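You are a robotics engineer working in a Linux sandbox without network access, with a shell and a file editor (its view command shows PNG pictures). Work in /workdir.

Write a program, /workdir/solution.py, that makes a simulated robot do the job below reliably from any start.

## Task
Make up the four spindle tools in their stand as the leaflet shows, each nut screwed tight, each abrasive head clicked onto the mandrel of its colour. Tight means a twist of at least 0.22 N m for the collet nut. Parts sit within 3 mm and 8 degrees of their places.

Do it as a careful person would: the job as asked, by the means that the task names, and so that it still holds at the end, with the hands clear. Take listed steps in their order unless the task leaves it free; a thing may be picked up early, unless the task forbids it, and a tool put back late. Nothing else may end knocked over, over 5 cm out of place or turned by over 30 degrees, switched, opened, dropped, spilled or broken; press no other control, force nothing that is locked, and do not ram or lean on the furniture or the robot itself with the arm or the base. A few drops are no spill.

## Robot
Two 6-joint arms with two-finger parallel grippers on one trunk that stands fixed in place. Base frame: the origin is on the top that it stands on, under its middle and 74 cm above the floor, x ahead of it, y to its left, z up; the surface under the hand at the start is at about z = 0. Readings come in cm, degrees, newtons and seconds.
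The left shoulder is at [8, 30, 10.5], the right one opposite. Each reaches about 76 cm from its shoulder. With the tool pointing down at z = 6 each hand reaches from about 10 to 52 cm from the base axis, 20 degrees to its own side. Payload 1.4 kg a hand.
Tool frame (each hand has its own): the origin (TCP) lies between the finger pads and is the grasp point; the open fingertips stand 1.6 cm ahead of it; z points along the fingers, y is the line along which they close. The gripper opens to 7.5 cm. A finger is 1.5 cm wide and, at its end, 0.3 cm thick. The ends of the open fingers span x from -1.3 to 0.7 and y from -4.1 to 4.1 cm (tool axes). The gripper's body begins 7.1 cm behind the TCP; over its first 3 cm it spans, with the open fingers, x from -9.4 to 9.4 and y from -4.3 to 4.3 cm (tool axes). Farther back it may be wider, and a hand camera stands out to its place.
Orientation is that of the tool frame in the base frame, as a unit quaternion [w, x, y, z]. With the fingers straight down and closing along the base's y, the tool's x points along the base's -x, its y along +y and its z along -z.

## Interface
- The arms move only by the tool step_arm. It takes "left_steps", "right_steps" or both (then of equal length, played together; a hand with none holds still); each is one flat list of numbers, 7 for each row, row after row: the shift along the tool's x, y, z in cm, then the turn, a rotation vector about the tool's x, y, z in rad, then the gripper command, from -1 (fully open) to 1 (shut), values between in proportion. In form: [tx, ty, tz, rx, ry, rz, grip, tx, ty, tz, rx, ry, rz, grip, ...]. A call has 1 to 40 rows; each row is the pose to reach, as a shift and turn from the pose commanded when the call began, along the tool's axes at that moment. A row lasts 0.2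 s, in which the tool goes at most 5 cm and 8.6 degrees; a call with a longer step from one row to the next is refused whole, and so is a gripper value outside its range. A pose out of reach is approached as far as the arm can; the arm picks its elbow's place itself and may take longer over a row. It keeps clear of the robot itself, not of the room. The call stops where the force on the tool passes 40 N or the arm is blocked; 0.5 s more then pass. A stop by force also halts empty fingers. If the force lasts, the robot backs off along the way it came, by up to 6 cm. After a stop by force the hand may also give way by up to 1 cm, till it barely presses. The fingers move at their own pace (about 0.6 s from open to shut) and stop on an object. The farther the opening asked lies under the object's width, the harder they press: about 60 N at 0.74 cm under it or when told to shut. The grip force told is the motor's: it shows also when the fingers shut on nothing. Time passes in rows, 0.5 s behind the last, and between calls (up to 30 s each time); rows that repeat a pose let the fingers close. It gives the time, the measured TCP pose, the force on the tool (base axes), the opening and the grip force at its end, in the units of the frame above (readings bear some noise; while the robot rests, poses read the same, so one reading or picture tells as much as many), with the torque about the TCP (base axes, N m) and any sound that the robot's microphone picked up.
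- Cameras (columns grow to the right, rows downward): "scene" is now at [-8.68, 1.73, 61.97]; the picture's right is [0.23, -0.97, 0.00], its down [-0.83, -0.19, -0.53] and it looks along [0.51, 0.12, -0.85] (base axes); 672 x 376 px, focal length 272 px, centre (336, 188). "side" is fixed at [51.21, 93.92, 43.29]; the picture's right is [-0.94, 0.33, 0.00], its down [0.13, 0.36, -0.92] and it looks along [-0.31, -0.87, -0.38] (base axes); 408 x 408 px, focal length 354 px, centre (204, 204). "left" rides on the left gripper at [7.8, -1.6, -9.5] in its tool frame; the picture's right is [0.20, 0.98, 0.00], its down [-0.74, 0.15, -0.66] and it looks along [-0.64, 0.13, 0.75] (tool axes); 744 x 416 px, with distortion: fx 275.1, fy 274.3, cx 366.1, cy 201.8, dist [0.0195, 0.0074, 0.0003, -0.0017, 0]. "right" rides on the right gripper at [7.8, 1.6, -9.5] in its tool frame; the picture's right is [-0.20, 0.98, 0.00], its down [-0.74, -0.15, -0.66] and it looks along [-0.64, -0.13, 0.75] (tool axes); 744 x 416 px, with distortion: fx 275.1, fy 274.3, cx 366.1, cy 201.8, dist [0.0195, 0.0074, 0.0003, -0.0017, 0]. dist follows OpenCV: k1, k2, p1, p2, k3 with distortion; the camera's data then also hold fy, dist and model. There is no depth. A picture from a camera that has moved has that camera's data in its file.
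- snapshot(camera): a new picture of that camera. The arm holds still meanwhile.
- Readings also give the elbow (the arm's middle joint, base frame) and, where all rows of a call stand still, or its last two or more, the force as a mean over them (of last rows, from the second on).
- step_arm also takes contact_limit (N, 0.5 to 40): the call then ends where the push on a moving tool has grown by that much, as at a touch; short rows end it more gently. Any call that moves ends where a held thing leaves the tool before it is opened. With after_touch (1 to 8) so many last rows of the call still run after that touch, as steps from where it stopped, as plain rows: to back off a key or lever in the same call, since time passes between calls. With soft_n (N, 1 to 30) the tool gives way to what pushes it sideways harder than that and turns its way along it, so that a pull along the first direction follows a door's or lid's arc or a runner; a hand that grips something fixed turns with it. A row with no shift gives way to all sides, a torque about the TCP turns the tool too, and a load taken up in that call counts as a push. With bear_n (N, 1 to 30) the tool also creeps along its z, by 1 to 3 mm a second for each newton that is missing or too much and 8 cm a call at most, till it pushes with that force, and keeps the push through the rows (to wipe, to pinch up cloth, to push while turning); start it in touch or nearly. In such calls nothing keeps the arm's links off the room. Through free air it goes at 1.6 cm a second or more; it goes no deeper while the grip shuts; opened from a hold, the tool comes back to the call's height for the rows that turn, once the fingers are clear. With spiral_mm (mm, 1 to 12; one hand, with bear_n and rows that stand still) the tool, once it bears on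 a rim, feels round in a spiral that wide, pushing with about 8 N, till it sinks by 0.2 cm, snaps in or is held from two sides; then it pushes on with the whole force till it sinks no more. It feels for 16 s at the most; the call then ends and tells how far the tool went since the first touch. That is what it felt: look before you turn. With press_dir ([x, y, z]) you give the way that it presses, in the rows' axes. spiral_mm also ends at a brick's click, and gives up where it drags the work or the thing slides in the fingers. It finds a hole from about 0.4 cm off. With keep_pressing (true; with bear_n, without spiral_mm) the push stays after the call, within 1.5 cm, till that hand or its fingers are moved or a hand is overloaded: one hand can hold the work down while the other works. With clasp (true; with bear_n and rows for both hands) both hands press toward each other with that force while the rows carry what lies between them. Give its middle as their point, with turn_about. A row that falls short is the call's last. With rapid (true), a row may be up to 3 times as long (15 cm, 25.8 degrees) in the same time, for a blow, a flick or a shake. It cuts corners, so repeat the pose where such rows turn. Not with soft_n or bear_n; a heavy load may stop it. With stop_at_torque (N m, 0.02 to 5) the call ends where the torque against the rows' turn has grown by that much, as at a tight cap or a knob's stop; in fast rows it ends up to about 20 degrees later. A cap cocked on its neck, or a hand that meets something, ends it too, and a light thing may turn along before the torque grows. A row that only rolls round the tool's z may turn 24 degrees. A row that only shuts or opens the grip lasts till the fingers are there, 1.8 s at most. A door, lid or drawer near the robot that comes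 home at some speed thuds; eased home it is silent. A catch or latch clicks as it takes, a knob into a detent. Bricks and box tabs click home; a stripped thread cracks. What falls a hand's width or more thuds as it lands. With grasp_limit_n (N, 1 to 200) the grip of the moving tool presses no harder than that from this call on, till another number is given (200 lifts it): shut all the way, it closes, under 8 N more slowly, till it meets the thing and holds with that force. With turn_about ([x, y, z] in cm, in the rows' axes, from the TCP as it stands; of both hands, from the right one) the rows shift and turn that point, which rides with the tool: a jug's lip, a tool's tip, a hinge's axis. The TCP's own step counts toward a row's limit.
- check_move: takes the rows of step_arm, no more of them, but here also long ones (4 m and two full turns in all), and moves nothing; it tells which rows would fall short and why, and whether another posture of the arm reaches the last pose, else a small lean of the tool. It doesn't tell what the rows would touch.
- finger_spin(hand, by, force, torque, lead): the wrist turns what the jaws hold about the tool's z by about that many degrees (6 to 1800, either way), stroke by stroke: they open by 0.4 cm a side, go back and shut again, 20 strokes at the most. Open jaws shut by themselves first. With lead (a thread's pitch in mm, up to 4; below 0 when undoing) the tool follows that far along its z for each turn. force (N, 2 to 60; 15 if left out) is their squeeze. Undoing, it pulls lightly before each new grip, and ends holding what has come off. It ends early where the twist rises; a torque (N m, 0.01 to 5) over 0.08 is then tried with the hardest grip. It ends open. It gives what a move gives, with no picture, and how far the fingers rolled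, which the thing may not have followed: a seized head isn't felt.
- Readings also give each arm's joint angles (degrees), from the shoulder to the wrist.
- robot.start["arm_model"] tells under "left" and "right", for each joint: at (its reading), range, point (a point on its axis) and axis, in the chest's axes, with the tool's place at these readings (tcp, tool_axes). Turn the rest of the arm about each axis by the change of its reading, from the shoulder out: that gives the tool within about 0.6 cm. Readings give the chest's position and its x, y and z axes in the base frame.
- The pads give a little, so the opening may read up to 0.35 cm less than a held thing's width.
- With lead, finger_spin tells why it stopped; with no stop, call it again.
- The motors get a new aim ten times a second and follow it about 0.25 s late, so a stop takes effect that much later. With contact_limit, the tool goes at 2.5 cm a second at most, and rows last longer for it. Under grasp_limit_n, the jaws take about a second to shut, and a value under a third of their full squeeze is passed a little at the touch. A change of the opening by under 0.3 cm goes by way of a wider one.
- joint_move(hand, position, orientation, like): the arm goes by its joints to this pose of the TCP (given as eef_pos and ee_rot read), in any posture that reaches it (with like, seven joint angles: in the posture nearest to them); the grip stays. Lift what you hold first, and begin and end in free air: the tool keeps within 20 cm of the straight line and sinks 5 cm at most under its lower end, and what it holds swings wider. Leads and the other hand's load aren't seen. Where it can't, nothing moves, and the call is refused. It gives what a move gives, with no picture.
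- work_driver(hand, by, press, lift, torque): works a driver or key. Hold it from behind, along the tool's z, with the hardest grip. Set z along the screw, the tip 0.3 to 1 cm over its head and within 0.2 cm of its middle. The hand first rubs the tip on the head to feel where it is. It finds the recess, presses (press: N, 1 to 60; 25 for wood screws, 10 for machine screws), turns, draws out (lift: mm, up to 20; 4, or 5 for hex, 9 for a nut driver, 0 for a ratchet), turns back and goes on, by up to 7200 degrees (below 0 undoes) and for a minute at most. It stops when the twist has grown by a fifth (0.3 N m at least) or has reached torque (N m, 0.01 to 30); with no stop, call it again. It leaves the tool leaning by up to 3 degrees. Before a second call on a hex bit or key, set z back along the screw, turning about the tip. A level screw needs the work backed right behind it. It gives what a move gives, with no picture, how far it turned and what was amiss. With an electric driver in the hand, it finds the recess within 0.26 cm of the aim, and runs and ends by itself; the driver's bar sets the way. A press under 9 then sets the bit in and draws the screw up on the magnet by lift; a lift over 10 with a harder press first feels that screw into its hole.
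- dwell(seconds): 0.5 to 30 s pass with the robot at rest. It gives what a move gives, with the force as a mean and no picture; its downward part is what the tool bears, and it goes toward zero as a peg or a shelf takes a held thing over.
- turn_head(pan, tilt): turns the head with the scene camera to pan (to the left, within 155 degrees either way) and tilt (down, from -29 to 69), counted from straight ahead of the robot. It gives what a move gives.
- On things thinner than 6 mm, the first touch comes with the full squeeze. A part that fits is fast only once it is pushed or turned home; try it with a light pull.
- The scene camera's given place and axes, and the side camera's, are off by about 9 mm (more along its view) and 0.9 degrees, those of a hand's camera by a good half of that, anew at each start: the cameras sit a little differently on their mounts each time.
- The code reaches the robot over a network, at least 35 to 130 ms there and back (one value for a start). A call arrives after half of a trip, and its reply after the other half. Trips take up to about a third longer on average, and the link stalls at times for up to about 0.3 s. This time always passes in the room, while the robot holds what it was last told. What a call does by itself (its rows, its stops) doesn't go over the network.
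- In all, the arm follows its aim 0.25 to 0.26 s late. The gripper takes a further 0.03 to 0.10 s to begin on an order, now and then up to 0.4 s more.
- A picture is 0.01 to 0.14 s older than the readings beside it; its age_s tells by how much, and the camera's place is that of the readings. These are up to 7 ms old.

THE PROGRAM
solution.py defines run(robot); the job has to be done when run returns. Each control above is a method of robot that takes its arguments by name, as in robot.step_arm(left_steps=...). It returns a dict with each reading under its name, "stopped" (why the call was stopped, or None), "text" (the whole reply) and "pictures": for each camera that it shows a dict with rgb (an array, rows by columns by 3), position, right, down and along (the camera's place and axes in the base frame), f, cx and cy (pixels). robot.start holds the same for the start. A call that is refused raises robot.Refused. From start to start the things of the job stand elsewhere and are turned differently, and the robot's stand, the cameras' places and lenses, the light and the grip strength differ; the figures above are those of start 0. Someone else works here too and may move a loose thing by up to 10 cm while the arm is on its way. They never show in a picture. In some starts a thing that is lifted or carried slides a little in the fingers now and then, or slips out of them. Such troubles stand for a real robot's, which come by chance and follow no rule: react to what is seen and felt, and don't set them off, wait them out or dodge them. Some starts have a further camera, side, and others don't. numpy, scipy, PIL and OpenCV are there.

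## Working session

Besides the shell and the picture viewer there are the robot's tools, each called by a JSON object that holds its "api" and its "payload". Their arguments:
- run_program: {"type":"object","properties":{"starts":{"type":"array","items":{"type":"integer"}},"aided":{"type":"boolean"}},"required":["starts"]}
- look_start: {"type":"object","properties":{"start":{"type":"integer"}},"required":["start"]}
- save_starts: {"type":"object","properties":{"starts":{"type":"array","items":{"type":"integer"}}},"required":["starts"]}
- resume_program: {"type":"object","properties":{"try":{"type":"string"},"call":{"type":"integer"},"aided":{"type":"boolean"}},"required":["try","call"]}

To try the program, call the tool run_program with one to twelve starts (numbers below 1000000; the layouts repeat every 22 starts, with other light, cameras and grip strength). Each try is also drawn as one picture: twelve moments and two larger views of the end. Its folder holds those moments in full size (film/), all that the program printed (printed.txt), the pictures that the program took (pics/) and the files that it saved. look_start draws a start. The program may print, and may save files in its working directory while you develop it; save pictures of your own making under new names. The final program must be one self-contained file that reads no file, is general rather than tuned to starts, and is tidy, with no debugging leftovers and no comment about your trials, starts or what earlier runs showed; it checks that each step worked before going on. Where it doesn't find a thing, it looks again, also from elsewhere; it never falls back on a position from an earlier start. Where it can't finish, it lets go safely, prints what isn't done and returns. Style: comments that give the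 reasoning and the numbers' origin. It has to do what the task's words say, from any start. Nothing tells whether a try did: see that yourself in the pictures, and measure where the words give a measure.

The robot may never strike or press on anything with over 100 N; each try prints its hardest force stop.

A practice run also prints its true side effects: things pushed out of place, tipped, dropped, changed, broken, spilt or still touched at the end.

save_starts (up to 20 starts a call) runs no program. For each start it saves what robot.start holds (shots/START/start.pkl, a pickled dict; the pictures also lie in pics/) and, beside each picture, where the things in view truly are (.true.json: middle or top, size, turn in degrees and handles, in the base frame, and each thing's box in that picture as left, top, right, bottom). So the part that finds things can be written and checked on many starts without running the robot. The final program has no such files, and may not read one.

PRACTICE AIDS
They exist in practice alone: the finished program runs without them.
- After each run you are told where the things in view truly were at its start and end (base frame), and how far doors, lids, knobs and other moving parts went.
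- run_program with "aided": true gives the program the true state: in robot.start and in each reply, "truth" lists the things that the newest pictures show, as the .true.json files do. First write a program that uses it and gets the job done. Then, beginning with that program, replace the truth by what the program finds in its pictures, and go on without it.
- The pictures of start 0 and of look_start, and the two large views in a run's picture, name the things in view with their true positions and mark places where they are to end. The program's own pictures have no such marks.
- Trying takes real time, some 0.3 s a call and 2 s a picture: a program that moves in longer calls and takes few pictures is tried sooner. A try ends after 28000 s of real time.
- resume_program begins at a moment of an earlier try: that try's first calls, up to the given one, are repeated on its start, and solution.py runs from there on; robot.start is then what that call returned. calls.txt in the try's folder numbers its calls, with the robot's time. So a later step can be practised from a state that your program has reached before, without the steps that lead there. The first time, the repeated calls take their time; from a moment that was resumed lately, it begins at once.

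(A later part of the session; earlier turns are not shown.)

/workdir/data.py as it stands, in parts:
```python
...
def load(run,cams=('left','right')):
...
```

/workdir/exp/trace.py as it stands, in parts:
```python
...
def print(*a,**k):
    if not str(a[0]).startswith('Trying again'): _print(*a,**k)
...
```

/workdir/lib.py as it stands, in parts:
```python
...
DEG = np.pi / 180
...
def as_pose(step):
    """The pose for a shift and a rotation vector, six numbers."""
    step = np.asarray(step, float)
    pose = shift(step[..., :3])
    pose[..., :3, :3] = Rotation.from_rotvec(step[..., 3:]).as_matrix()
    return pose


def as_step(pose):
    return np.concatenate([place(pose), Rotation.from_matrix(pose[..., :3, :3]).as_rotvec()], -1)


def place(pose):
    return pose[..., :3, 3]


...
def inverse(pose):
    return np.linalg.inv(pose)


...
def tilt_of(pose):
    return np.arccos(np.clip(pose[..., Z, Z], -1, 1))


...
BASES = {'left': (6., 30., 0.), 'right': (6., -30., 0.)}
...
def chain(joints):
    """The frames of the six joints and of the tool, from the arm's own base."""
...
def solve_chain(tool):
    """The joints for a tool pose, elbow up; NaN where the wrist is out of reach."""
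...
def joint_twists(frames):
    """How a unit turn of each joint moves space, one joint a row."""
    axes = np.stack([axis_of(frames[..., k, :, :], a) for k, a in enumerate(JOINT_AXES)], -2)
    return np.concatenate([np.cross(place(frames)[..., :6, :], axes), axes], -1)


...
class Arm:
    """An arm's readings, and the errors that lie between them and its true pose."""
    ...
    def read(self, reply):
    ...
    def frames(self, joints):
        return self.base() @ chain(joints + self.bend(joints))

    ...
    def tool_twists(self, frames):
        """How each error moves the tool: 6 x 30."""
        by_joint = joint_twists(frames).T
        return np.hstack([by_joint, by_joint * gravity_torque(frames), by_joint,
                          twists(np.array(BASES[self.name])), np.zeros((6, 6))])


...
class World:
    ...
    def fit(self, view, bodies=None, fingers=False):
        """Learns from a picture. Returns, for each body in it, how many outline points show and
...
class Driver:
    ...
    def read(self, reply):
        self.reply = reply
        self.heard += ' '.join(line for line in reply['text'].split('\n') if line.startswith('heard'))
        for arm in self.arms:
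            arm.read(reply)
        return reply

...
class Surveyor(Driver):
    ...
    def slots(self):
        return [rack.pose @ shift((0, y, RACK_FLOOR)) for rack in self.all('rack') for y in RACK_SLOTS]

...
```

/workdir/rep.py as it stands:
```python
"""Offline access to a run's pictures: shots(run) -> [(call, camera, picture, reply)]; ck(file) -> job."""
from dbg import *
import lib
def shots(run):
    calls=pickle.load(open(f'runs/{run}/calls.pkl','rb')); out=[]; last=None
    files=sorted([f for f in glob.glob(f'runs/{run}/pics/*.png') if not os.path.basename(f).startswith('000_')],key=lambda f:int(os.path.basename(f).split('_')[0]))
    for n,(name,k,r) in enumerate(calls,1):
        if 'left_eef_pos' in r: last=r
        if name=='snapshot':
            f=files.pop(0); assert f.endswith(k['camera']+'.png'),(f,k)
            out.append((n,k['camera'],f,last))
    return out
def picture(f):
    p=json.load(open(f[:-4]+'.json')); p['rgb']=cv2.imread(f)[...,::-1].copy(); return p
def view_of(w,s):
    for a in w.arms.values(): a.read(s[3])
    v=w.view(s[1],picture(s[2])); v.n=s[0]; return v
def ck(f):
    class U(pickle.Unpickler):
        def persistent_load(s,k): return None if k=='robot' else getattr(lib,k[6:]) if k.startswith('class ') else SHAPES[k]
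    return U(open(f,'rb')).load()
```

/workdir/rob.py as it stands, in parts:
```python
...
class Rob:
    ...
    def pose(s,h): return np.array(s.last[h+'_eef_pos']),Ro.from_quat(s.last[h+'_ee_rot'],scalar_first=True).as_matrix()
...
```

```bash
cd /workdir && export OMP_NUM_THREADS=1 && cat > stiff.py <<'EOF'
from rep import *
from scipy.optimize import least_squares
for run,name in (('023_start8','left'),('023_start8','right'),('023_start4','left'),('023_start2','right')):
    calls=pickle.load(open(f'runs/{run}/calls.pkl','rb')); a=Arm(name); segs=[]; seg=[]; rel=np.eye(4)
    for nm,k,r in calls:
        if nm!='step_arm' or name+'_steps' not in k: continue
        bad=r['stopped'] or 'bear_n' in k or 'out of reach' in r['text']
        if bad:
            if len(seg)>8: segs.append(seg)
            seg=[]; rel=np.eye(4)
        else: rel=rel@as_pose(k[name+'_steps'][-7:-1])
        a.read(r); fr=chain(a.joints); mv=joint_twists(fr); tip=place(fr[6])
        J=np.c_[(mv[:,:3]+np.cross(mv[:,3:],tip))/100,mv[:,3:]]
        if not bad: seg.append((rel,a.joints,J@np.r_[r[name+'_contact_force'],r[name+'_torque']]))
    D=[];T=[]
    for seg in segs:
        R=np.array([s[0] for s in seg]); Q=np.array([s[1] for s in seg]); tau=np.array([s[2] for s in seg])
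        T0=chain(Q[0])[6]@inverse(R[0]); C0=1/np.array([80,80,80,25,25,25.])
        f=lambda p:np.nan_to_num(solve_chain(T0@as_pose(p)@R)-Q+C0*tau).ravel()
        p=least_squares(f,np.zeros(6),loss='soft_l1',f_scale=.003).x
        D.append(solve_chain(T0@as_pose(p)@R)-Q); T.append(tau)
    D=np.nan_to_num(np.vstack(D)); T=np.vstack(T)
    print(run,name,len(D),'kp',np.array([-(T[:,j]@T[:,j])/(T[:,j]@D[:,j]) for j in range(6)]),'corr',np.array([np.corrcoef(T[:,j],D[:,j])[0,1] for j in range(6)]),'tau sd',T.std(0))
EOF
python stiff.py; cat > tmp/t1.py <<'EOF'
from rep import *
j=ck('runs/023_start0/leg_203.ck'); w=j.world; a=w.arms['left']; S={s[0]:s for s in shots('023_start0')}
print('err deg',a.errors[:18]/DEG); print('sd',np.sqrt(np.diag(w.cov)[w.slots[a]])[:18]/DEG); print(a.errors[18:])
for n in (206,836,838,840):
    j=ck('runs/023_start0/leg_203.ck'); w=j.world; a=w.arms['left']; e0=a.errors.copy()
    v=view_of(w,S[n]); T0=v.pose.copy(); print(n,'q',a.joints/DEG)
    s=w.slots[a]; w.cov[s,s]+=(.3*a.SPREAD)**2
    r=w.fit(v,fingers=True); print([(b.kind,c,round(x,2)) for b,(c,x) in r.items()]); d=as_step(v.pose@inverse(T0)); print('cam moved',place(v.pose)-place(T0),d[3:]/DEG)
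EOF
python -c "exec(open('tmp/t1.py').read())"
```

```text
023_start8 left 506 kp [-5672.12   957.88   597.87   574.48   581.5     23.83] corr [ 0.02 -0.18 -0.23  0.01 -0.05 -0.7 ] tau sd [0.34 0.74 1.36 0.91 0.16 0.16]
023_start8 right 73 kp [-1381.57  1719.85   473.43  -386.48   137.      48.07] corr [ 0.08 -0.12 -0.39  0.17 -0.18 -0.42] tau sd [0.36 1.06 1.64 1.21 0.16 0.09]
023_start4 left 537 kp [ 4273.57   644.69   476.51  1029.54 -1190.      21.63] corr [-0.04 -0.29 -0.36  0.11  0.03 -0.72] tau sd [0.36 0.71 1.25 0.77 0.16 0.16]
023_start2 right 456 kp [3311.56  566.57  645.95  449.41 -619.84   33.17] corr [-0.04 -0.3  -0.31 -0.04  0.05 -0.56] tau sd [0.36 0.76 1.41 0.88 0.15 0.14]
err deg [ 0.84 -0.16  0.21  7.74 -1.13  0.55  0.   -0.33 -0.83 -1.8  -5.3   0.    0.06  0.02  0.05  0.05  0.14 -0.03]
sd [0.46 0.06 0.21 0.14 0.04 0.06 0.   0.09 0.23 0.74 0.96 0.   0.04 0.05 0.05 0.06 0.06 0.06]
[ 3.17 -0.06 -0.42  0.   -0.    0.01 -0.35  0.42  0.85 -0.   -0.   -0.  ]
206 q [ 98.9  -37.79  33.89 -12.73  -7.91  80.61]
[('short strip', np.int64(25), np.float64(1.0)), ('nut', np.int64(10), np.float64(1.0)), ('collet', np.int64(57), np.float64(0.98)), ('chuck', np.int64(127), np.float64(0.9)), ('finger', np.int64(155), np.float64(0.76)), ('finger', np.int64(75), np.float64(0.6))]
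cam moved [-0.34 -0.31 -0.08] [-0.06  1.02  0.05]
836 q [ 82.76 -24.59  29.32 -11.4   -5.53  84.2 ]
[('short strip', np.int64(66), np.float64(1.0)), ('nut', np.int64(35), np.float64(0.91)), ('nut', np.int64(18), np.float64(0.89)), ('collet', np.int64(55), np.float64(0.95)), ('chuck', np.int64(149), np.float64(0.88)), ('finger', np.int64(155), np.float64(0.88)), ('finger', np.int64(75), np.float64(0.72))]
cam moved [-0.26 -0.07  0.  ] [-0.1   0.45  0.35]
838 q [ 67.77 -31.94  31.04  -8.54   4.68 106.91]
[('short strip', np.int64(17), np.float64(1.0)), ('nut', np.int64(45), np.float64(0.93)), ('nut', np.int64(13), np.float64(1.0)), ('collet', np.int64(58), np.float64(1.0)), ('chuck', np.int64(144), np.float64(0.78)), ('finger', np.int64(155), np.float64(0.79)), ('finger', np.int64(57), np.float64(0.54))]
cam moved [-0.25 -0.15  0.08] [ 0.41  0.46 -0.04]
840 q [ 67.72 -12.01  43.58 -12.01   5.83 110.3 ]
[('nut', np.int64(3), np.float64(1.0)), ('nut', np.int64(44), np.float64(0.98)), ('nut', np.int64(45), np.float64(0.91)), ('collet', np.int64(65), np.float64(0.97)), ('chuck', np.int64(201), np.float64(0.68)), ('finger', np.int64(137), np.float64(0.89)), ('finger', np.int64(48), np.float64(0.33))]
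cam moved [-0.07  0.16  0.04] [0.51 0.23 0.38]
```

```bash
cd /workdir && export OMP_NUM_THREADS=1 && cat > stiff.py <<'EOF'
from rep import *
from scipy.optimize import least_squares
rows=[]
for f in sorted(glob.glob('runs/02[13]_*/calls.pkl')):
    calls=pickle.load(open(f,'rb')); prev={}
    for n,(nm,k,r) in enumerate(calls):
        if nm!='step_arm': continue
        name='left' if 'left_steps' in k else 'right'; a=Arm(name)
        a.read(r); fr=chain(a.joints); mv=joint_twists(fr); tip=place(fr[6])
        J=np.c_[(mv[:,:3]+np.cross(mv[:,3:],tip))/100,mv[:,3:]]; W=np.r_[r[name+'_contact_force'],r[name+'_torque']]
        if k.get('bear_n')==20 and 'spiral_mm' not in k and not prev[name][2].get('bear_n'):
            dq=a.joints-prev[name][0]; dW=W-prev[name][1]
            down=np.linalg.solve(J.T,[0,0,-.01,0,0,0])
            nxt=calls[n+1][2]; b=Arm(name); b.read(nxt)
            rows.append((dq,J@dW,down,dW,180-tilt_of(fr[6])/DEG,J.T@dq*[100,100,100,57,57,57],J.T@(b.joints-a.joints)*[100,100,100,57,57,57],nxt[name+'_contact_force']))
        prev[name]=(a.joints,W,k)
def res(p):
    out=[]
    for dq,tau,down,*_ in rows:
        e=dq-p*tau; out.append(e-down*(e@down)/(down@down))
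    return np.ravel(out)
s=least_squares(res,np.full(6,.02),loss='soft_l1',f_scale=.005); print(len(rows),'kp',1/s.x,'rms deg',res(s.x).reshape(-1,6).std(0)/DEG,'raw',res(0*s.x).reshape(-1,6).std(0)/DEG)
for r in rows[::2]: print(f'lean{r[4]:.0f} dW',r[3][:3],'move',r[5],'next',r[6][:3],r[7])
EOF
python stiff.py
```

```text
20 kp [-414.5   523.68  379.91 -135.    218.89 -859.12] rms deg [0.13 0.27 1.23 1.31 0.09 0.04] raw [0.14 0.2  1.19 1.28 0.1  0.04]
lean33 dW [-5.5  3.3 21. ] move [ 0.11 -0.06 -0.91 -0.62 -1.54 -0.01] next [-0.02  0.09 -0.81] [-0.6, 0.2, 2.0]
lean29 dW [ 1.  -0.2 16.3] move [-0.03  0.03 -0.78  0.44 -0.58  0.07] next [-0.1  -0.07 -0.97] [-0.6, 0.2, 2.5]
lean53 dW [-3.7 -6.   4.9] move [ 1.06  1.92 -0.23  7.46 -4.75  0.14] next [ 0.14  0.7  -0.36] [-3.8, -3.3, 17.7]
lean27 dW [-4.2  4.   9.9] move [-0.01  0.06 -0.57 -0.44 -0.46  0.06] next [-0.03 -0.02 -0.82] [-1.0, 0.6, 1.8]
lean33 dW [-4.3  0.5 22.8] move [ 0.02  0.05 -0.97 -0.57 -1.11  0.1 ] next [-0.13  0.02 -0.84] [0.2, -0.3, 2.2]
lean35 dW [-3.5 -4.7 20. ] move [ 0.01  0.02 -1.1   0.76 -0.84 -0.01] next [-0.1  -0.1   0.61] [-0.4, -0.1, -1.6]
lean34 dW [-4.9 -3.7 11. ] move [ 0.02  0.05 -0.94  0.47 -0.82  0.04] next [-0.11 -0.12  0.57] [-0.1, 0.0, -0.4]
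lean31 dW [-4.8  1.2 21. ] move [ 0.12 -0.02 -0.92 -0.11 -1.26 -0.  ] next [-0.16 -0.01 -0.65] [0.3, 0.2, 2.0]
lean27 dW [-0.3  0.2 25.6] move [ 0.    0.04 -0.98 -0.46 -0.79  0.06] next [-0.02 -0.05 -0.84] [-1.7, 1.9, -3.0]
lean52 dW [-1.7 -4.2  5.4] move [ 1.08  1.95 -0.17  7.12 -4.48  0.02] next [ 0.1   0.61 -0.34] [-2.8, -4.5, 18.7]
```

```bash
cd /workdir && export OMP_NUM_THREADS=1 && cat > cal1.py <<'EOF'
"""vision-only camera poses of a run's hand pictures -> tmp/cal_RUN.pkl"""
from rep import *
run=sys.argv[1]; last=int(sys.argv[2]); S=shots(run); cks=sorted(int(f.split('_')[-1][:-3]) for f in glob.glob(f'runs/{run}/leg_*.ck')); out=[]
base=ck(f'runs/{run}/leg_{cks[0]}.ck').world
for s in S:
    if s[1] not in BASES or s[0]>last: continue
    c=max([k for k in cks if k<=s[0]] or cks[:1]); w=ck(f'runs/{run}/leg_{c}.ck').world; a=w.arms[s[1]]
    w.bodies=[b for b in w.bodies if b.kind!='leaflet']; w.slots={a:np.arange(30)}; sd=np.zeros(30); sd[Arm.PLAY]=np.array([.4,.5,.5,1,1,1])*DEG
    w.cov=np.diag(sd**2); v=view_of(w,s); w.loosen=lambda *a:None
    r=w.fit(v); w.cov=np.diag(sd**2); r=w.fit(v)
    if not r: continue
    J=a.tool_twists(v.frames[a])[:,Arm.PLAY]; J[:3]+=np.cross(J[3:].T,place(v.pose)).T; cov=J@w.cov[Arm.PLAY,Arm.PLAY]@J.T
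    out.append((s[0],s[1],a.joints,v.pose.copy(),cov,sum(c*x for c,x in r.values())))
pickle.dump(out,open(f'tmp/cal_{run}.pkl','wb')); print(run,len(out))
for c in cks[:1]+cks[3:4]+cks[-1:]:
    w=ck(f'runs/{run}/leg_{c}.ck').world
    for a in w.arms.values(): print(c,a.name,a.errors[:6]/DEG,a.errors[7:11]/DEG,a.errors[18:21],a.errors[24:27],place(w.bodies[0].pose)[:2])
EOF
(python cal1.py 023_start0 900 & python cal1.py 023_start3 900; wait) ; python cal1.py 023_start10 600
```

```text
023_start0 355
137 left [ 0.71 -0.33  0.87  7.22 -1.    0.58] [-0.37 -0.7  -3.21 -5.3 ] [ 3.25 -0.1  -0.41] [-0.28  0.4   0.58] [33.13 12.63]
137 right [-0.02  0.24 -0.67 -0.32  0.76 -2.65] [ -0.42  -0.64  -5.32 -11.  ] [ 0.17 -0.34 -0.09] [-0.47 -0.27 -0.09] [33.13 12.63]
203 left [ 0.84 -0.16  0.21  7.74 -1.13  0.55] [-0.33 -0.83 -1.8  -5.3 ] [ 3.17 -0.06 -0.42] [-0.35  0.42  0.85] [33.12 12.63]
203 right [-0.01  0.22 -0.68 -0.31  0.76 -2.64] [ -0.41  -0.64  -5.33 -10.73] [ 0.18 -0.35 -0.1 ] [-0.46 -0.27 -0.09] [33.12 12.63]
1156 left [ 1.28 -0.43  0.09  7.63 -1.65  0.82] [-0.37 -1.3  -0.64 -8.44] [ 3.29  0.24 -0.41] [-0.38  0.42  0.88] [33.13 12.64]
1156 right [ 0.03  0.18 -0.62 -0.4   0.78 -2.72] [-0.44 -0.83 -5.31 -9.81] [ 0.26 -0.33 -0.12] [-0.43 -0.28 -0.15] [33.13 12.64]
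023_start3 377
141 left [ 0.18  0.38 -0.62  3.14 -0.33 -0.04] [ -0.2   -0.55  -6.03 -10.39] [ 1.22  0.21 -0.32] [-0.44  0.74  0.8 ] [32.96 12.63]
141 right [ 0.27  0.97 -0.55  2.23 -1.37  2.67] [-0.33 -0.67 -4.98 -7.35] [ 1.1   0.46 -0.2 ] [-0.25  0.21  0.19] [32.96 12.63]
212 left [ 0.23  0.39 -0.66  3.04 -0.33 -0.09] [-0.2  -0.76 -6.46 -9.56] [ 1.16  0.22 -0.28] [-0.42  0.73  0.86] [32.95 12.63]
212 right [ 0.28  0.95 -0.53  2.22 -1.38  2.67] [-0.33 -0.68 -4.97 -7.28] [ 1.1   0.46 -0.2 ] [-0.25  0.21  0.19] [32.95 12.63]
5222 left [ 0.43  0.24 -0.76  2.98 -0.35 -0.37] [-0.3  -1.19 -5.56 -8.15] [ 1.21  0.17 -0.33] [-0.39  0.71  0.69] [32.95 12.64]
5222 right [ 0.14  0.94 -1.03  2.35 -1.32  2.86] [ -0.41  -1.36  -6.16 -10.37] [ 1.13  0.48 -0.25] [-0.22  0.21  0.23] [32.95 12.64]
023_start10 215
137 left [-0.26  0.32 -0.53  1.53  0.81  2.38] [-0.55 -0.7  -4.9  -9.78] [ 0.89 -0.09 -0.21] [0.3  0.39 0.76] [33.11 12.24]
137 right [-0.44  0.16 -0.9   1.11  1.28  3.02] [ -0.37  -0.62  -5.   -11.52] [ 0.32 -0.19 -0.17] [ 0.06 -0.3   0.49] [33.11 12.24]
219 left [-0.26  0.33 -0.56  1.53  0.79  2.41] [-0.49 -0.75 -4.96 -9.88] [ 0.87 -0.07 -0.19] [0.3 0.4 0.8] [33.1  12.24]
219 right [-0.45  0.24 -0.93  1.11  1.3   3.14] [ -0.36  -0.64  -4.93 -11.56] [ 0.32 -0.2  -0.18] [ 0.06 -0.28  0.49] [33.1  12.24]
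790 left [-0.33  0.24 -0.38  1.27  0.7   2.46] [ -0.38  -0.94  -5.46 -11.81] [ 0.83 -0.04 -0.04] [0.3  0.4  0.84] [33.1  12.25]
790 right [-0.44  0.32 -0.85  0.94  1.31  3.06] [ -0.34  -0.74  -5.66 -11.57] [ 0.32 -0.18 -0.16] [ 0.07 -0.29  0.5 ] [33.1  12.25]
```

```bash
cd /workdir && ls && wc -l src/* && cat build.sh go.sh
```

```text
build.sh
cal1.py
crop.py
data.py
dbg.py
dev.py
eng.py
exp
fing.py
go.sh
ins.py
kfit.py
kin.py
lg.sh
lib.py
meas.py
mk.sh
mod.py
mont.py
ortho.py
pics
rep.py
replay.py
rob.py
runs
sfm.py
sfm2.py
shots
slips.py
solution.py
src
start0
stiff.py
sub.py
tmp
tr.sh
up.py
   167 src/a_geometry.py
   232 src/b_models.py
   156 src/c_pictures.py
   286 src/d_world.py
   187 src/e_search.py
   203 src/f_planning.py
   102 src/g_motion.py
   187 src/h_survey.py
   223 src/i_handling.py
   294 src/j_job.py
  2037 total
#!/bin/sh
# build.sh [extra files]: lib.py = all of src; solution.py = lib + extras
cd /workdir; cat src/*.py > lib.py; cat lib.py "$@" > solution.py
#!/bin/sh
# go.sh [run call]: solution.py with tracing; with arguments, set to resume from that checkpoint
cd /workdir; ./build.sh dev.py exp/trace.py
[ -n "$1" ] && echo "RESUME=('$1',$2)" >> solution.py
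python -c "import ast;ast.parse(open('solution.py').read())"
```

```bash
cd /workdir && cat src/a_geometry.py src/b_models.py
```

```text
import copy
import itertools
from types import SimpleNamespace

import cv2
import numpy as np
from scipy.spatial import ConvexHull
from scipy.spatial.transform import Rotation

# ---------------------------------------------------------------------------------------------
# Geometry. Lengths are in cm, angles in rad, poses are 4 x 4 matrices (or stacks of them).
# ---------------------------------------------------------------------------------------------

DEG = np.pi / 180
X, Y, Z = 0, 1, 2
UP = np.array([0., 0., 1.])


def norm(v):
    return np.linalg.norm(v, axis=-1)


def unit(v):
    return v / (norm(v)[..., None] + 1e-12)


def shift(v):
    v = np.asarray(v, float)
    pose = np.tile(np.eye(4), v.shape[:-1] + (1, 1))
    pose[..., :3, 3] = v
    return pose


def turn(axis, angle):
    angle = np.asarray(angle, float)
    pose = np.tile(np.eye(4), angle.shape + (1, 1))
    i, j = (axis + 1) % 3, (axis + 2) % 3
    pose[..., i, i] = pose[..., j, j] = np.cos(angle)
    pose[..., j, i] = np.sin(angle)
    pose[..., i, j] = -np.sin(angle)
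    return pose


def as_pose(step):
    """The pose for a shift and a rotation vector, six numbers."""
    step = np.asarray(step, float)
    pose = shift(step[..., :3])
    pose[..., :3, :3] = Rotation.from_rotvec(step[..., 3:]).as_matrix()
    return pose


def as_step(pose):
    return np.concatenate([place(pose), Rotation.from_matrix(pose[..., :3, :3]).as_rotvec()], -1)


def place(pose):
    return pose[..., :3, 3]


def axis_of(pose, axis=Z):
    return pose[..., :3, axis]


def inverse(pose):
    return np.linalg.inv(pose)


def carry(pose, points):
    return points @ np.swapaxes(pose[..., :3, :3], -1, -2) + place(pose)[..., None, :]


def nudged(pose, step):
    """The pose shifted, and turned about its own origin, along the axes that it is given in."""
    out = as_pose(step) @ shift(-place(pose)) @ pose
    out[..., :3, 3] += place(pose)
    return out


def laid_on(pose, other):
    """The pose brought to the other's origin and z axis by the least turn."""
    across = np.cross(axis_of(pose), axis_of(other))
    angle = np.arctan2(norm(across), axis_of(pose) @ axis_of(other))
    return nudged(pose, np.r_[place(other) - place(pose), unit(across) * angle])


def tilt_of(pose):
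    return np.arccos(np.clip(pose[..., Z, Z], -1, 1))


def heading_of(pose):
    return np.arctan2(pose[..., Y, X], pose[..., X, X])


def twists(origin, axes=np.eye(3)):
    """How unit shifts along, and turns about, three axes at an origin move space (6 x 6)."""
    return np.block([[axes, np.cross(origin, axes.T).T], [np.zeros((3, 3)), axes]])


def grid(*ranges):
    return [a.ravel() for a in np.meshgrid(*ranges, indexing='ij')]


# ---------------------------------------------------------------------------------------------
# The arm. Link lengths and joint ranges are those of robot.start["arm_model"], with the zeros
# and signs of the joints chosen so that one chain serves both arms.
# ---------------------------------------------------------------------------------------------

BASES = {'left': (6., 30., 0.), 'right': (6., -30., 0.)}
UPPER_ARM, FOREARM, FOREARM_RISE, WRIST = 26.4, 24.5, 6., 7.4
LINKS = shift([(0, 0, 0), (2, 0, 10.5), (0, 0, UPPER_ARM), (FOREARM, 0, FOREARM_RISE),
               (0, 0, -WRIST), (0, 0, 0)])
JOINT_AXES = (Z, Y, Y, Y, X, Z)
JOINT_LOW = np.array([-148, -88, -88, -178, -88, -118]) * DEG
JOINT_HIGH = np.array([148, 118, 85, -2, 88, 118]) * DEG
DOWN = turn(Y, np.pi)                       # a tool that points straight down
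WRIST_TO_TOOL = DOWN @ shift((4.4, 0, 16.63))


def chain(joints):
    """The frames of the six joints and of the tool, from the arm's own base."""
    frames, frame = [], np.eye(4)
    for k, axis in enumerate(JOINT_AXES):
        frame = frame @ LINKS[k] @ turn(axis, joints[..., k])
        frames.append(frame)
    return np.stack(frames + [frame @ WRIST_TO_TOOL], -3)


def solve_chain(tool):
    """The joints for a tool pose, elbow up; NaN where the wrist is out of reach."""
    wrist = tool @ inverse(WRIST_TO_TOOL)
    x, y, z = np.moveaxis(place(wrist), -1, 0)
    swing = np.arctan2(y, x)
    m = turn(Z, -swing) @ wrist
    pitch = np.arctan2(m[..., X, Z], m[..., Z, Z])
    out = np.hypot(x, y) - LINKS[1, X, 3] + WRIST * np.sin(pitch)
    up = z - LINKS[1, Z, 3] + WRIST * np.cos(pitch)
    span = np.hypot(out, up)
    cosine = (span**2 + UPPER_ARM**2 - FOREARM**2 - FOREARM_RISE**2) / (2 * span * UPPER_ARM)
    shoulder = np.arctan2(out, up) - np.arccos(np.where(abs(cosine) < 1, cosine, np.nan))
    fore = np.arctan2(out - UPPER_ARM * np.sin(shoulder), up - UPPER_ARM * np.cos(shoulder))
    fore = (fore - np.arctan2(FOREARM, FOREARM_RISE) + np.pi) % (2 * np.pi) - np.pi
    return np.stack([swing, shoulder, fore - shoulder, pitch - fore,
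                     -np.arcsin(np.clip(m[..., Y, Z], -1, 1)),
                     np.arctan2(m[..., Y, X], m[..., Y, Y])], -1)


def joint_room(joints):
    """How far the tightest joint is from its stop; negative out of reach."""
    return np.nan_to_num(np.minimum(joints - JOINT_LOW, JOINT_HIGH - joints).min(-1), nan=-1)


def joint_twists(frames):
    """How a unit turn of each joint moves space, one joint a row."""
    axes = np.stack([axis_of(frames[..., k, :, :], a) for k, a in enumerate(JOINT_AXES)], -2)
    return np.concatenate([np.cross(place(frames)[..., :6, :], axes), axes], -1)


def gravity_torque(frames):
    """The torque on each joint in kg m, from rough masses at the elbow, wrist and hand."""
    moves, torque = joint_twists(frames), 0
    for k, mass, centre in ((2, 1., (0, 0, 0)), (3, 1.2, (0, 0, 0)), (6, 1., (-3.5, 0, -11))):
        point = carry(frames[..., k, :, :], np.array([centre], float))
        rise = (moves[..., :3] + np.cross(moves[..., 3:], point))[..., Z]
        torque = torque + mass * rise * (np.arange(6) < k) / 100
    return torque


# ---------------------------------------------------------------------------------------------
# Colours. A pixel is divided by the table's colour in the same picture, which takes out the
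# light and the camera's cast. Its three features are log brightness, red - green and
# blue - green, the last two compressed so that near-greys stay apart.
# ---------------------------------------------------------------------------------------------

# Mean and spread of the three features, measured on pictures of each material.
COLOURS = {
    'table':  ((0.00, 0.00, 0.00), (0.22, 0.25, 0.30)),
    'blue':   ((-0.70, -2.10, 2.70), (0.30, 0.30, 0.25)),
    'hole':   ((-2.00, -2.00, 2.50), (0.60, 0.80, 0.70)),
    'grey':   ((-0.15, -0.90, 1.90), (0.25, 0.35, 0.25)),
    'rail':   ((-0.95, -0.50, 1.80), (0.25, 0.45, 0.35)),
    'white':  ((0.15, -0.50, 1.30), (0.30, 0.40, 0.45)),
    'paper':  ((0.15, -0.25, 1.15), (0.28, 0.30, 0.35)),
    'wall':   ((0.00, -0.80, 1.65), (0.28, 0.35, 0.35)),
    'red':    ((-0.55, 3.70, 0.00), (0.40, 0.35, 1.00)),
    'azure':  ((-0.45, -2.20, 3.10), (0.45, 0.50, 0.35)),
    'yellow': ((-0.45, 2.30, -3.50), (0.35, 0.40, 0.30)),
    'shade':  ((-0.50, 0.00, 0.00), (0.40, 0.45, 0.60)),
    'steel':  ((-0.40, -0.40, 1.30), (0.40, 0.55, 0.70)),
    'black':  ((-1.20, -0.20, 1.40), (0.40, 0.60, 0.75)),
    'brass':  ((-0.60, 2.30, -3.00), (0.35, 0.35, 0.35)),
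    'brown':  ((-0.95, 2.90, -1.10), (0.45, 0.30, 0.60)),
    'felt':   ((0.10, 0.00, 0.00), (0.22, 0.25, 0.30)),
    'maroon': ((-0.50, 2.70, 1.80), (0.25, 0.25, 0.35)),
    'bore':   ((-1.00, -0.70, 1.80), (0.70, 0.55, 0.50)),
    'finger': ((-1.00, -0.20, 1.30), (0.45, 0.55, 0.70)),
    'robot':  ((0.00, 0.00, 0.00), (9.00, 9.00, 9.00)),     # anything; never used as evidence
}
MATERIAL = SimpleNamespace(**{name: k for k, name in enumerate(COLOURS)})
BINS = 36                                                   # 36 ** 3 cells fit in 16 bits
FEATURE_LOW, FEATURE_HIGH = np.array([-3., -4.3, -4.3]), np.array([1., 4.3, 4.3])


def colour_features(relative):
    light = relative.mean(-1, keepdims=True) + .05
    tint = (relative[..., [0, 2]] - relative[..., [1]]) / light
    return np.concatenate([np.log(light / 1.05), np.arcsinh(tint / .05)], -1)


def colour_cells(relative):
    scaled = (colour_features(relative) - FEATURE_LOW) / (FEATURE_HIGH - FEATURE_LOW)
    cell = np.clip(scaled * BINS, 0, BINS - 1).astype(np.uint16)
    return (cell[..., 0] * BINS + cell[..., 1]) * BINS + cell[..., 2]


def colour_odds():
    """For each material and colour cell, the log odds against a colour drawn at random."""
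    cells = np.stack(grid(*[(np.arange(BINS) + .5) / BINS] * 3), -1)
    features = FEATURE_LOW + cells * (FEATURE_HIGH - FEATURE_LOW)
    odds = np.array([(1 + (((features - mean) / spread) ** 2).sum(1) / 8) ** -5.5
                     for mean, spread in COLOURS.values()])     # Student's t: glints and blur
    return np.log(1 + odds / odds.mean(1, keepdims=True)).astype(np.float32)


ODDS = colour_odds()


# ---------------------------------------------------------------------------------------------
# Shapes, each a union of convex solids. All sizes were measured by fitting these very models
# to close pictures; they are good to about half a millimetre.
# ---------------------------------------------------------------------------------------------

class Solid:
    def __init__(self, points, material):
        self.points, self.material = np.array(points, float), getattr(MATERIAL, material)
        hull = ConvexHull(self.points)
        _, first, face = np.unique(hull.equations.round(4) + 0., axis=0,
                                   return_index=True, return_inverse=True)
        face = face.ravel()
        self.planes = hull.equations[first]
        self.ball = ball_round(self.points)
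        mine, corner = np.nonzero(face[:, None] < face[hull.neighbors])
        ends = hull.simplices[mine[:, None], (corner[:, None] + [1, 2]) % 3]
        self.edges = self.points[ends]
        self.flanks = self.planes[np.c_[face[mine], face[hull.neighbors[mine, corner]]], :3]


class Shape:
    def __init__(self, *solids):
        self.solids = solids
        self.points = np.vstack([s.points for s in solids])
        self.edges = np.vstack([s.edges for s in solids])
        self.flanks = np.vstack([s.flanks for s in solids])
        self.sharp = (self.flanks[:, 0] * self.flanks[:, 1]).sum(1) < np.cos(28 * DEG)
        self.ball = ball_round(self.points)
        self.height, self.radius = self.points[:, Z].max(), norm(self.points[:, :2]).max()
        self.probes = None


def ball_round(points):
    centre = (points.min(0) + points.max(0)) / 2
    return centre, norm(points - centre).max()


def box(xs, ys, zs, material):
    return Solid(list(itertools.product(xs, ys, zs)), material)


def lathe(profile, material, x=0., y=0., sides=24):
    """A turned solid from (radius, height) pairs; the polygon has the circle's mean radius."""
    angles = np.arange(sides) * 2 * np.pi / sides
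    ring = (1 + (np.pi / sides) ** 2 / 3) * np.c_[np.cos(angles), np.sin(angles)]
    return Solid([(x + r * c, y + r * s, z) for r, z in profile for c, s in ring], material)


def spot(radius, z, material, x=0., y=0.):
    """The mouth of a hole, drawn as a thin disc."""
    return lathe([(radius, z - .01), (radius, z + .005)], material, x, y)


STAND_TOP = 6.
STATIONS = (10.8, 3.6, -3.6, -10.8)         # the holes along the stand, from left to right
LABEL_COLOURS = ('white', 'red', 'azure', 'yellow')
RACK_SLOTS, RACK_FLOOR = (6.75, 2.25, -2.25, -6.75), .4
FLANGE_LOW, FLANGE_HIGH, CHUCK_TOP = 4.65, 6.17, 9.6


def stand_shape(labels):
    depth = (-3.18, 3.18)
    solids = [box(depth, (-15, 15), (5.5, STAND_TOP), 'grey'),
              box((-3.18, -2.9), (-15, 15), (2.15, STAND_TOP), 'grey')]
    for side in (-1, 1):
        rail = ((1.98, STAND_TOP), (1.98, 6.4), (2.2, 6.7), (3., 6.7), (3., STAND_TOP))
        solids += [Solid([(side * x, y, z) for x, z in rail for y in (-14.5, 14.5)], 'rail'),
                   box(depth, (side * 14.23, side * 15), (0, STAND_TOP), 'grey'),
                   box(depth, (side * 14.23, side * 17.2), (0, .4), 'grey')]
        solids += [lathe([(.52, .4), (.52, .75)], 'rail', x, side * 16.2, 8) for x in (-2, 2)]
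    for y, colour in zip(STATIONS, labels):
        solids += [spot(1.6, STAND_TOP, 'shade', 0, y),
                   box((-3.19, -3.17), (y - 3.25, y + 3.25), (2.94, 5.1), colour)]
    return Shape(*solids)


def strip_shape(half_width, half_length, pegs):
    return Shape(box((-half_width, half_width), (-half_length, half_length), (0, .78), 'blue'),
                 *[lathe([(.27, .78), (.27, 1.47)], 'steel', 0, y, 8) for y in pegs])


def chuck_shape():
    """The flange is a disc of radius 2.3 with flats 1.9 from the axis, facing along x."""
    arc = np.linspace(-1, 1, 9) * np.arcsin(1.9 / 2.3)
    flange = [(2.3 * np.sin(a), side * 2.3 * np.cos(a), z)
              for side in (-1, 1) for a in arc for z in (FLANGE_LOW, FLANGE_HIGH)]
    return Shape(lathe([(.84, 0), (1.55, FLANGE_LOW)], 'steel'), Solid(flange, 'black'),
                 lathe([(1.6, FLANGE_HIGH), (1.6, CHUCK_TOP)], 'steel'),
                 spot(1.3, CHUCK_TOP, 'bore'))


def mandrel_shape(colour):
    return Shape(lathe([(.49, 0), (.49, 7.2)], colour),
                 lathe([(.36, 7.2), (.36, 8), (.25, 8.22), (.1, 8.3)], 'steel', sides=12))


def finger_shape(side):
    """A finger in the tool's axes, its pad in the plane y = 0."""
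    def section(z, front, back, inner, outer, back_outer):
        return [(front, side * inner, z), (front, side * outer, z),
                (back, side * inner, z), (back, side * back_outer, z)]
    knuckle = section(-.64, .55, -2.51, .02, .65, .33)
    tip = section(1.66, .56, -.44, 0, .31, .31) + section(1.39, .5, -.82, 0, .31, .31)
    root = section(-5.26, .56, -7.02, .43, 2.53, 2.53) + section(-6, .56, -7.5, .43, 2.5, 2.5)
    heel = section(-3.2, -4.8, -5.2, .4, 1.6, 1.6) + section(-5, -5, -9.7, .3, 2.5, 2.6)
    return Shape(Solid(tip + knuckle, 'finger'), Solid(knuckle + root, 'finger'),
                 Solid(heel + section(-6, -5, -9.7, .3, 2.5, 2.6), 'robot'))


SHAPES = {
    'stand': stand_shape(LABEL_COLOURS),
    'leaflet': Shape(Solid([(x, y, z) for y in (-21, 21) for x, z in ((0, 0), (14.85, 25.7), (20, 0))],
                           'paper')),
    'block': Shape(box((-6.5, 6.5), (-6.5, 6.5), (0, 5.17), 'blue'),
                   *[spot(1.65, 5.17, 'hole', x, y) for x in (-3.6, 3.6) for y in (-3.6, 3.6)]),
    'rack': Shape(box((-1.8, 1.8), (-9, 9), (0, 2.96), 'blue')),
    'long strip': strip_shape(2, 10.5, (-7.8, 0, 7.8)),
    'short strip': strip_shape(1.8, 9, RACK_SLOTS),
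    'chuck': chuck_shape(),
    'collet': Shape(lathe([(.91, 0), (1.19, 1.2), (1.19, 3.1), (1.05, 3.3)], 'brass'),
                    spot(.6, 3.3, 'bore')),
    'nut': Shape(lathe([(2.11, 0), (2.11, 1.81), (1.8, 2.3)], 'black'), spot(.58, 2.3, 'bore')),
    'router bit': Shape(lathe([(.49, 0), (.49, 6)], 'steel'), lathe([(.47, 6), (.47, 8.7), (.2, 9)], 'black')),
    'red mandrel': mandrel_shape('red'),
    'blue mandrel': mandrel_shape('azure'),
    'yellow mandrel': mandrel_shape('yellow'),
    'flap wheel': Shape(lathe([(1, 0), (1, 1.48)], 'red'),
                        lathe([(2.18, 1.48), (2.18, 3.75)], 'brown'), spot(.88, 3.8, 'red')),
    'felt bob': Shape(lathe([(1.05, 0), (1.05, 1.38)], 'azure'),
                      lathe([(1.6, 1.38), (1.6, 3.5), (1.15, 4.4), (.5, 5)], 'felt')),
    'disc pad': Shape(lathe([(1, 0), (1, 1.7)], 'yellow'),
                      lathe([(1, 1.7), (2.5, 2.34), (2.5, 2.5)], 'yellow'),
                      lathe([(2.5, 2.5), (2.5, 3)], 'maroon')),
}
LANDMARKS = ('stand', 'block', 'rack', 'long strip', 'short strip')
SHANKS = {'white': 'router bit', 'red': 'red mandrel', 'azure': 'blue mandrel', 'yellow': 'yellow mandrel'}
HEADS = {'red': 'flap wheel', 'azure': 'felt bob', 'yellow': 'disc pad'}
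ROUND = ('collet', 'nut', *SHANKS.values(), *HEADS.values())
FINGERS = {side: finger_shape(side) for side in (-1, 1)}

# The rest of the robot, roughly and a little large: it only hides things. One shape a frame.
LIMBS = {
    0: Shape(lathe([(5, 0), (5, 14)], 'robot', 1, 0, 8)),
    1: Shape(box((-3.6, 3.6), (-4.2, 4.2), (-4, 30), 'robot')),
    2: Shape(box((-3.5, 28), (-4.2, 4.2), (-3, 9.5), 'robot')),
    3: Shape(box((-4, 4), (-4.5, 4.5), (-11, 4), 'robot'), box((3, 9.8), (-4, 4), (-10.6, -2.8), 'robot')),
    6: Shape(box((-9.8, 1.1), (-6.5, 6.5), (-9, -5.4), 'robot'),
             box((-9.6, -.8), (-3.6, 3.6), (-18, -9), 'robot')),
}
STALK = Shape(box((-2, 10), (-3.2, 3.2), (-13, -9), 'robot'))
FOOTINGS = Shape(Solid([(x + dx, dy, z) for x, z in ((0, 0), (-12, 50))       # the head's mast
                        for dx in (-2.5, 2.5) for dy in (-2.3, 2.3)], 'robot'),
                 lathe([(5.8, 0), (5.8, 4), (3.5, 10)], 'robot', sides=12),
                 *[box((x - 4.2, x + 4.2), (y - 10.2, y + 10.2), (0, .6), 'robot')
                   for x, y, _ in BASES.values()])


class Body:
    """A shape at a pose: in the base frame, or in the tool frame of the arm that holds it."""

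    def __init__(self, kind, pose, shape=None, holder=None):
        self.kind, self.pose, self.holder = kind, pose, holder
        self.shape = shape or SHAPES[kind]

    def nudge(self, step):
        moved = nudged(self.pose, step)
        # Pictures say nothing of how a round part is turned about its axis.
        self.pose = laid_on(self.pose, moved) if self.kind in ROUND else moved

    def middle(self, pose=None):
        return carry(self.pose if pose is None else pose, self.shape.ball[0][None])[0]
```

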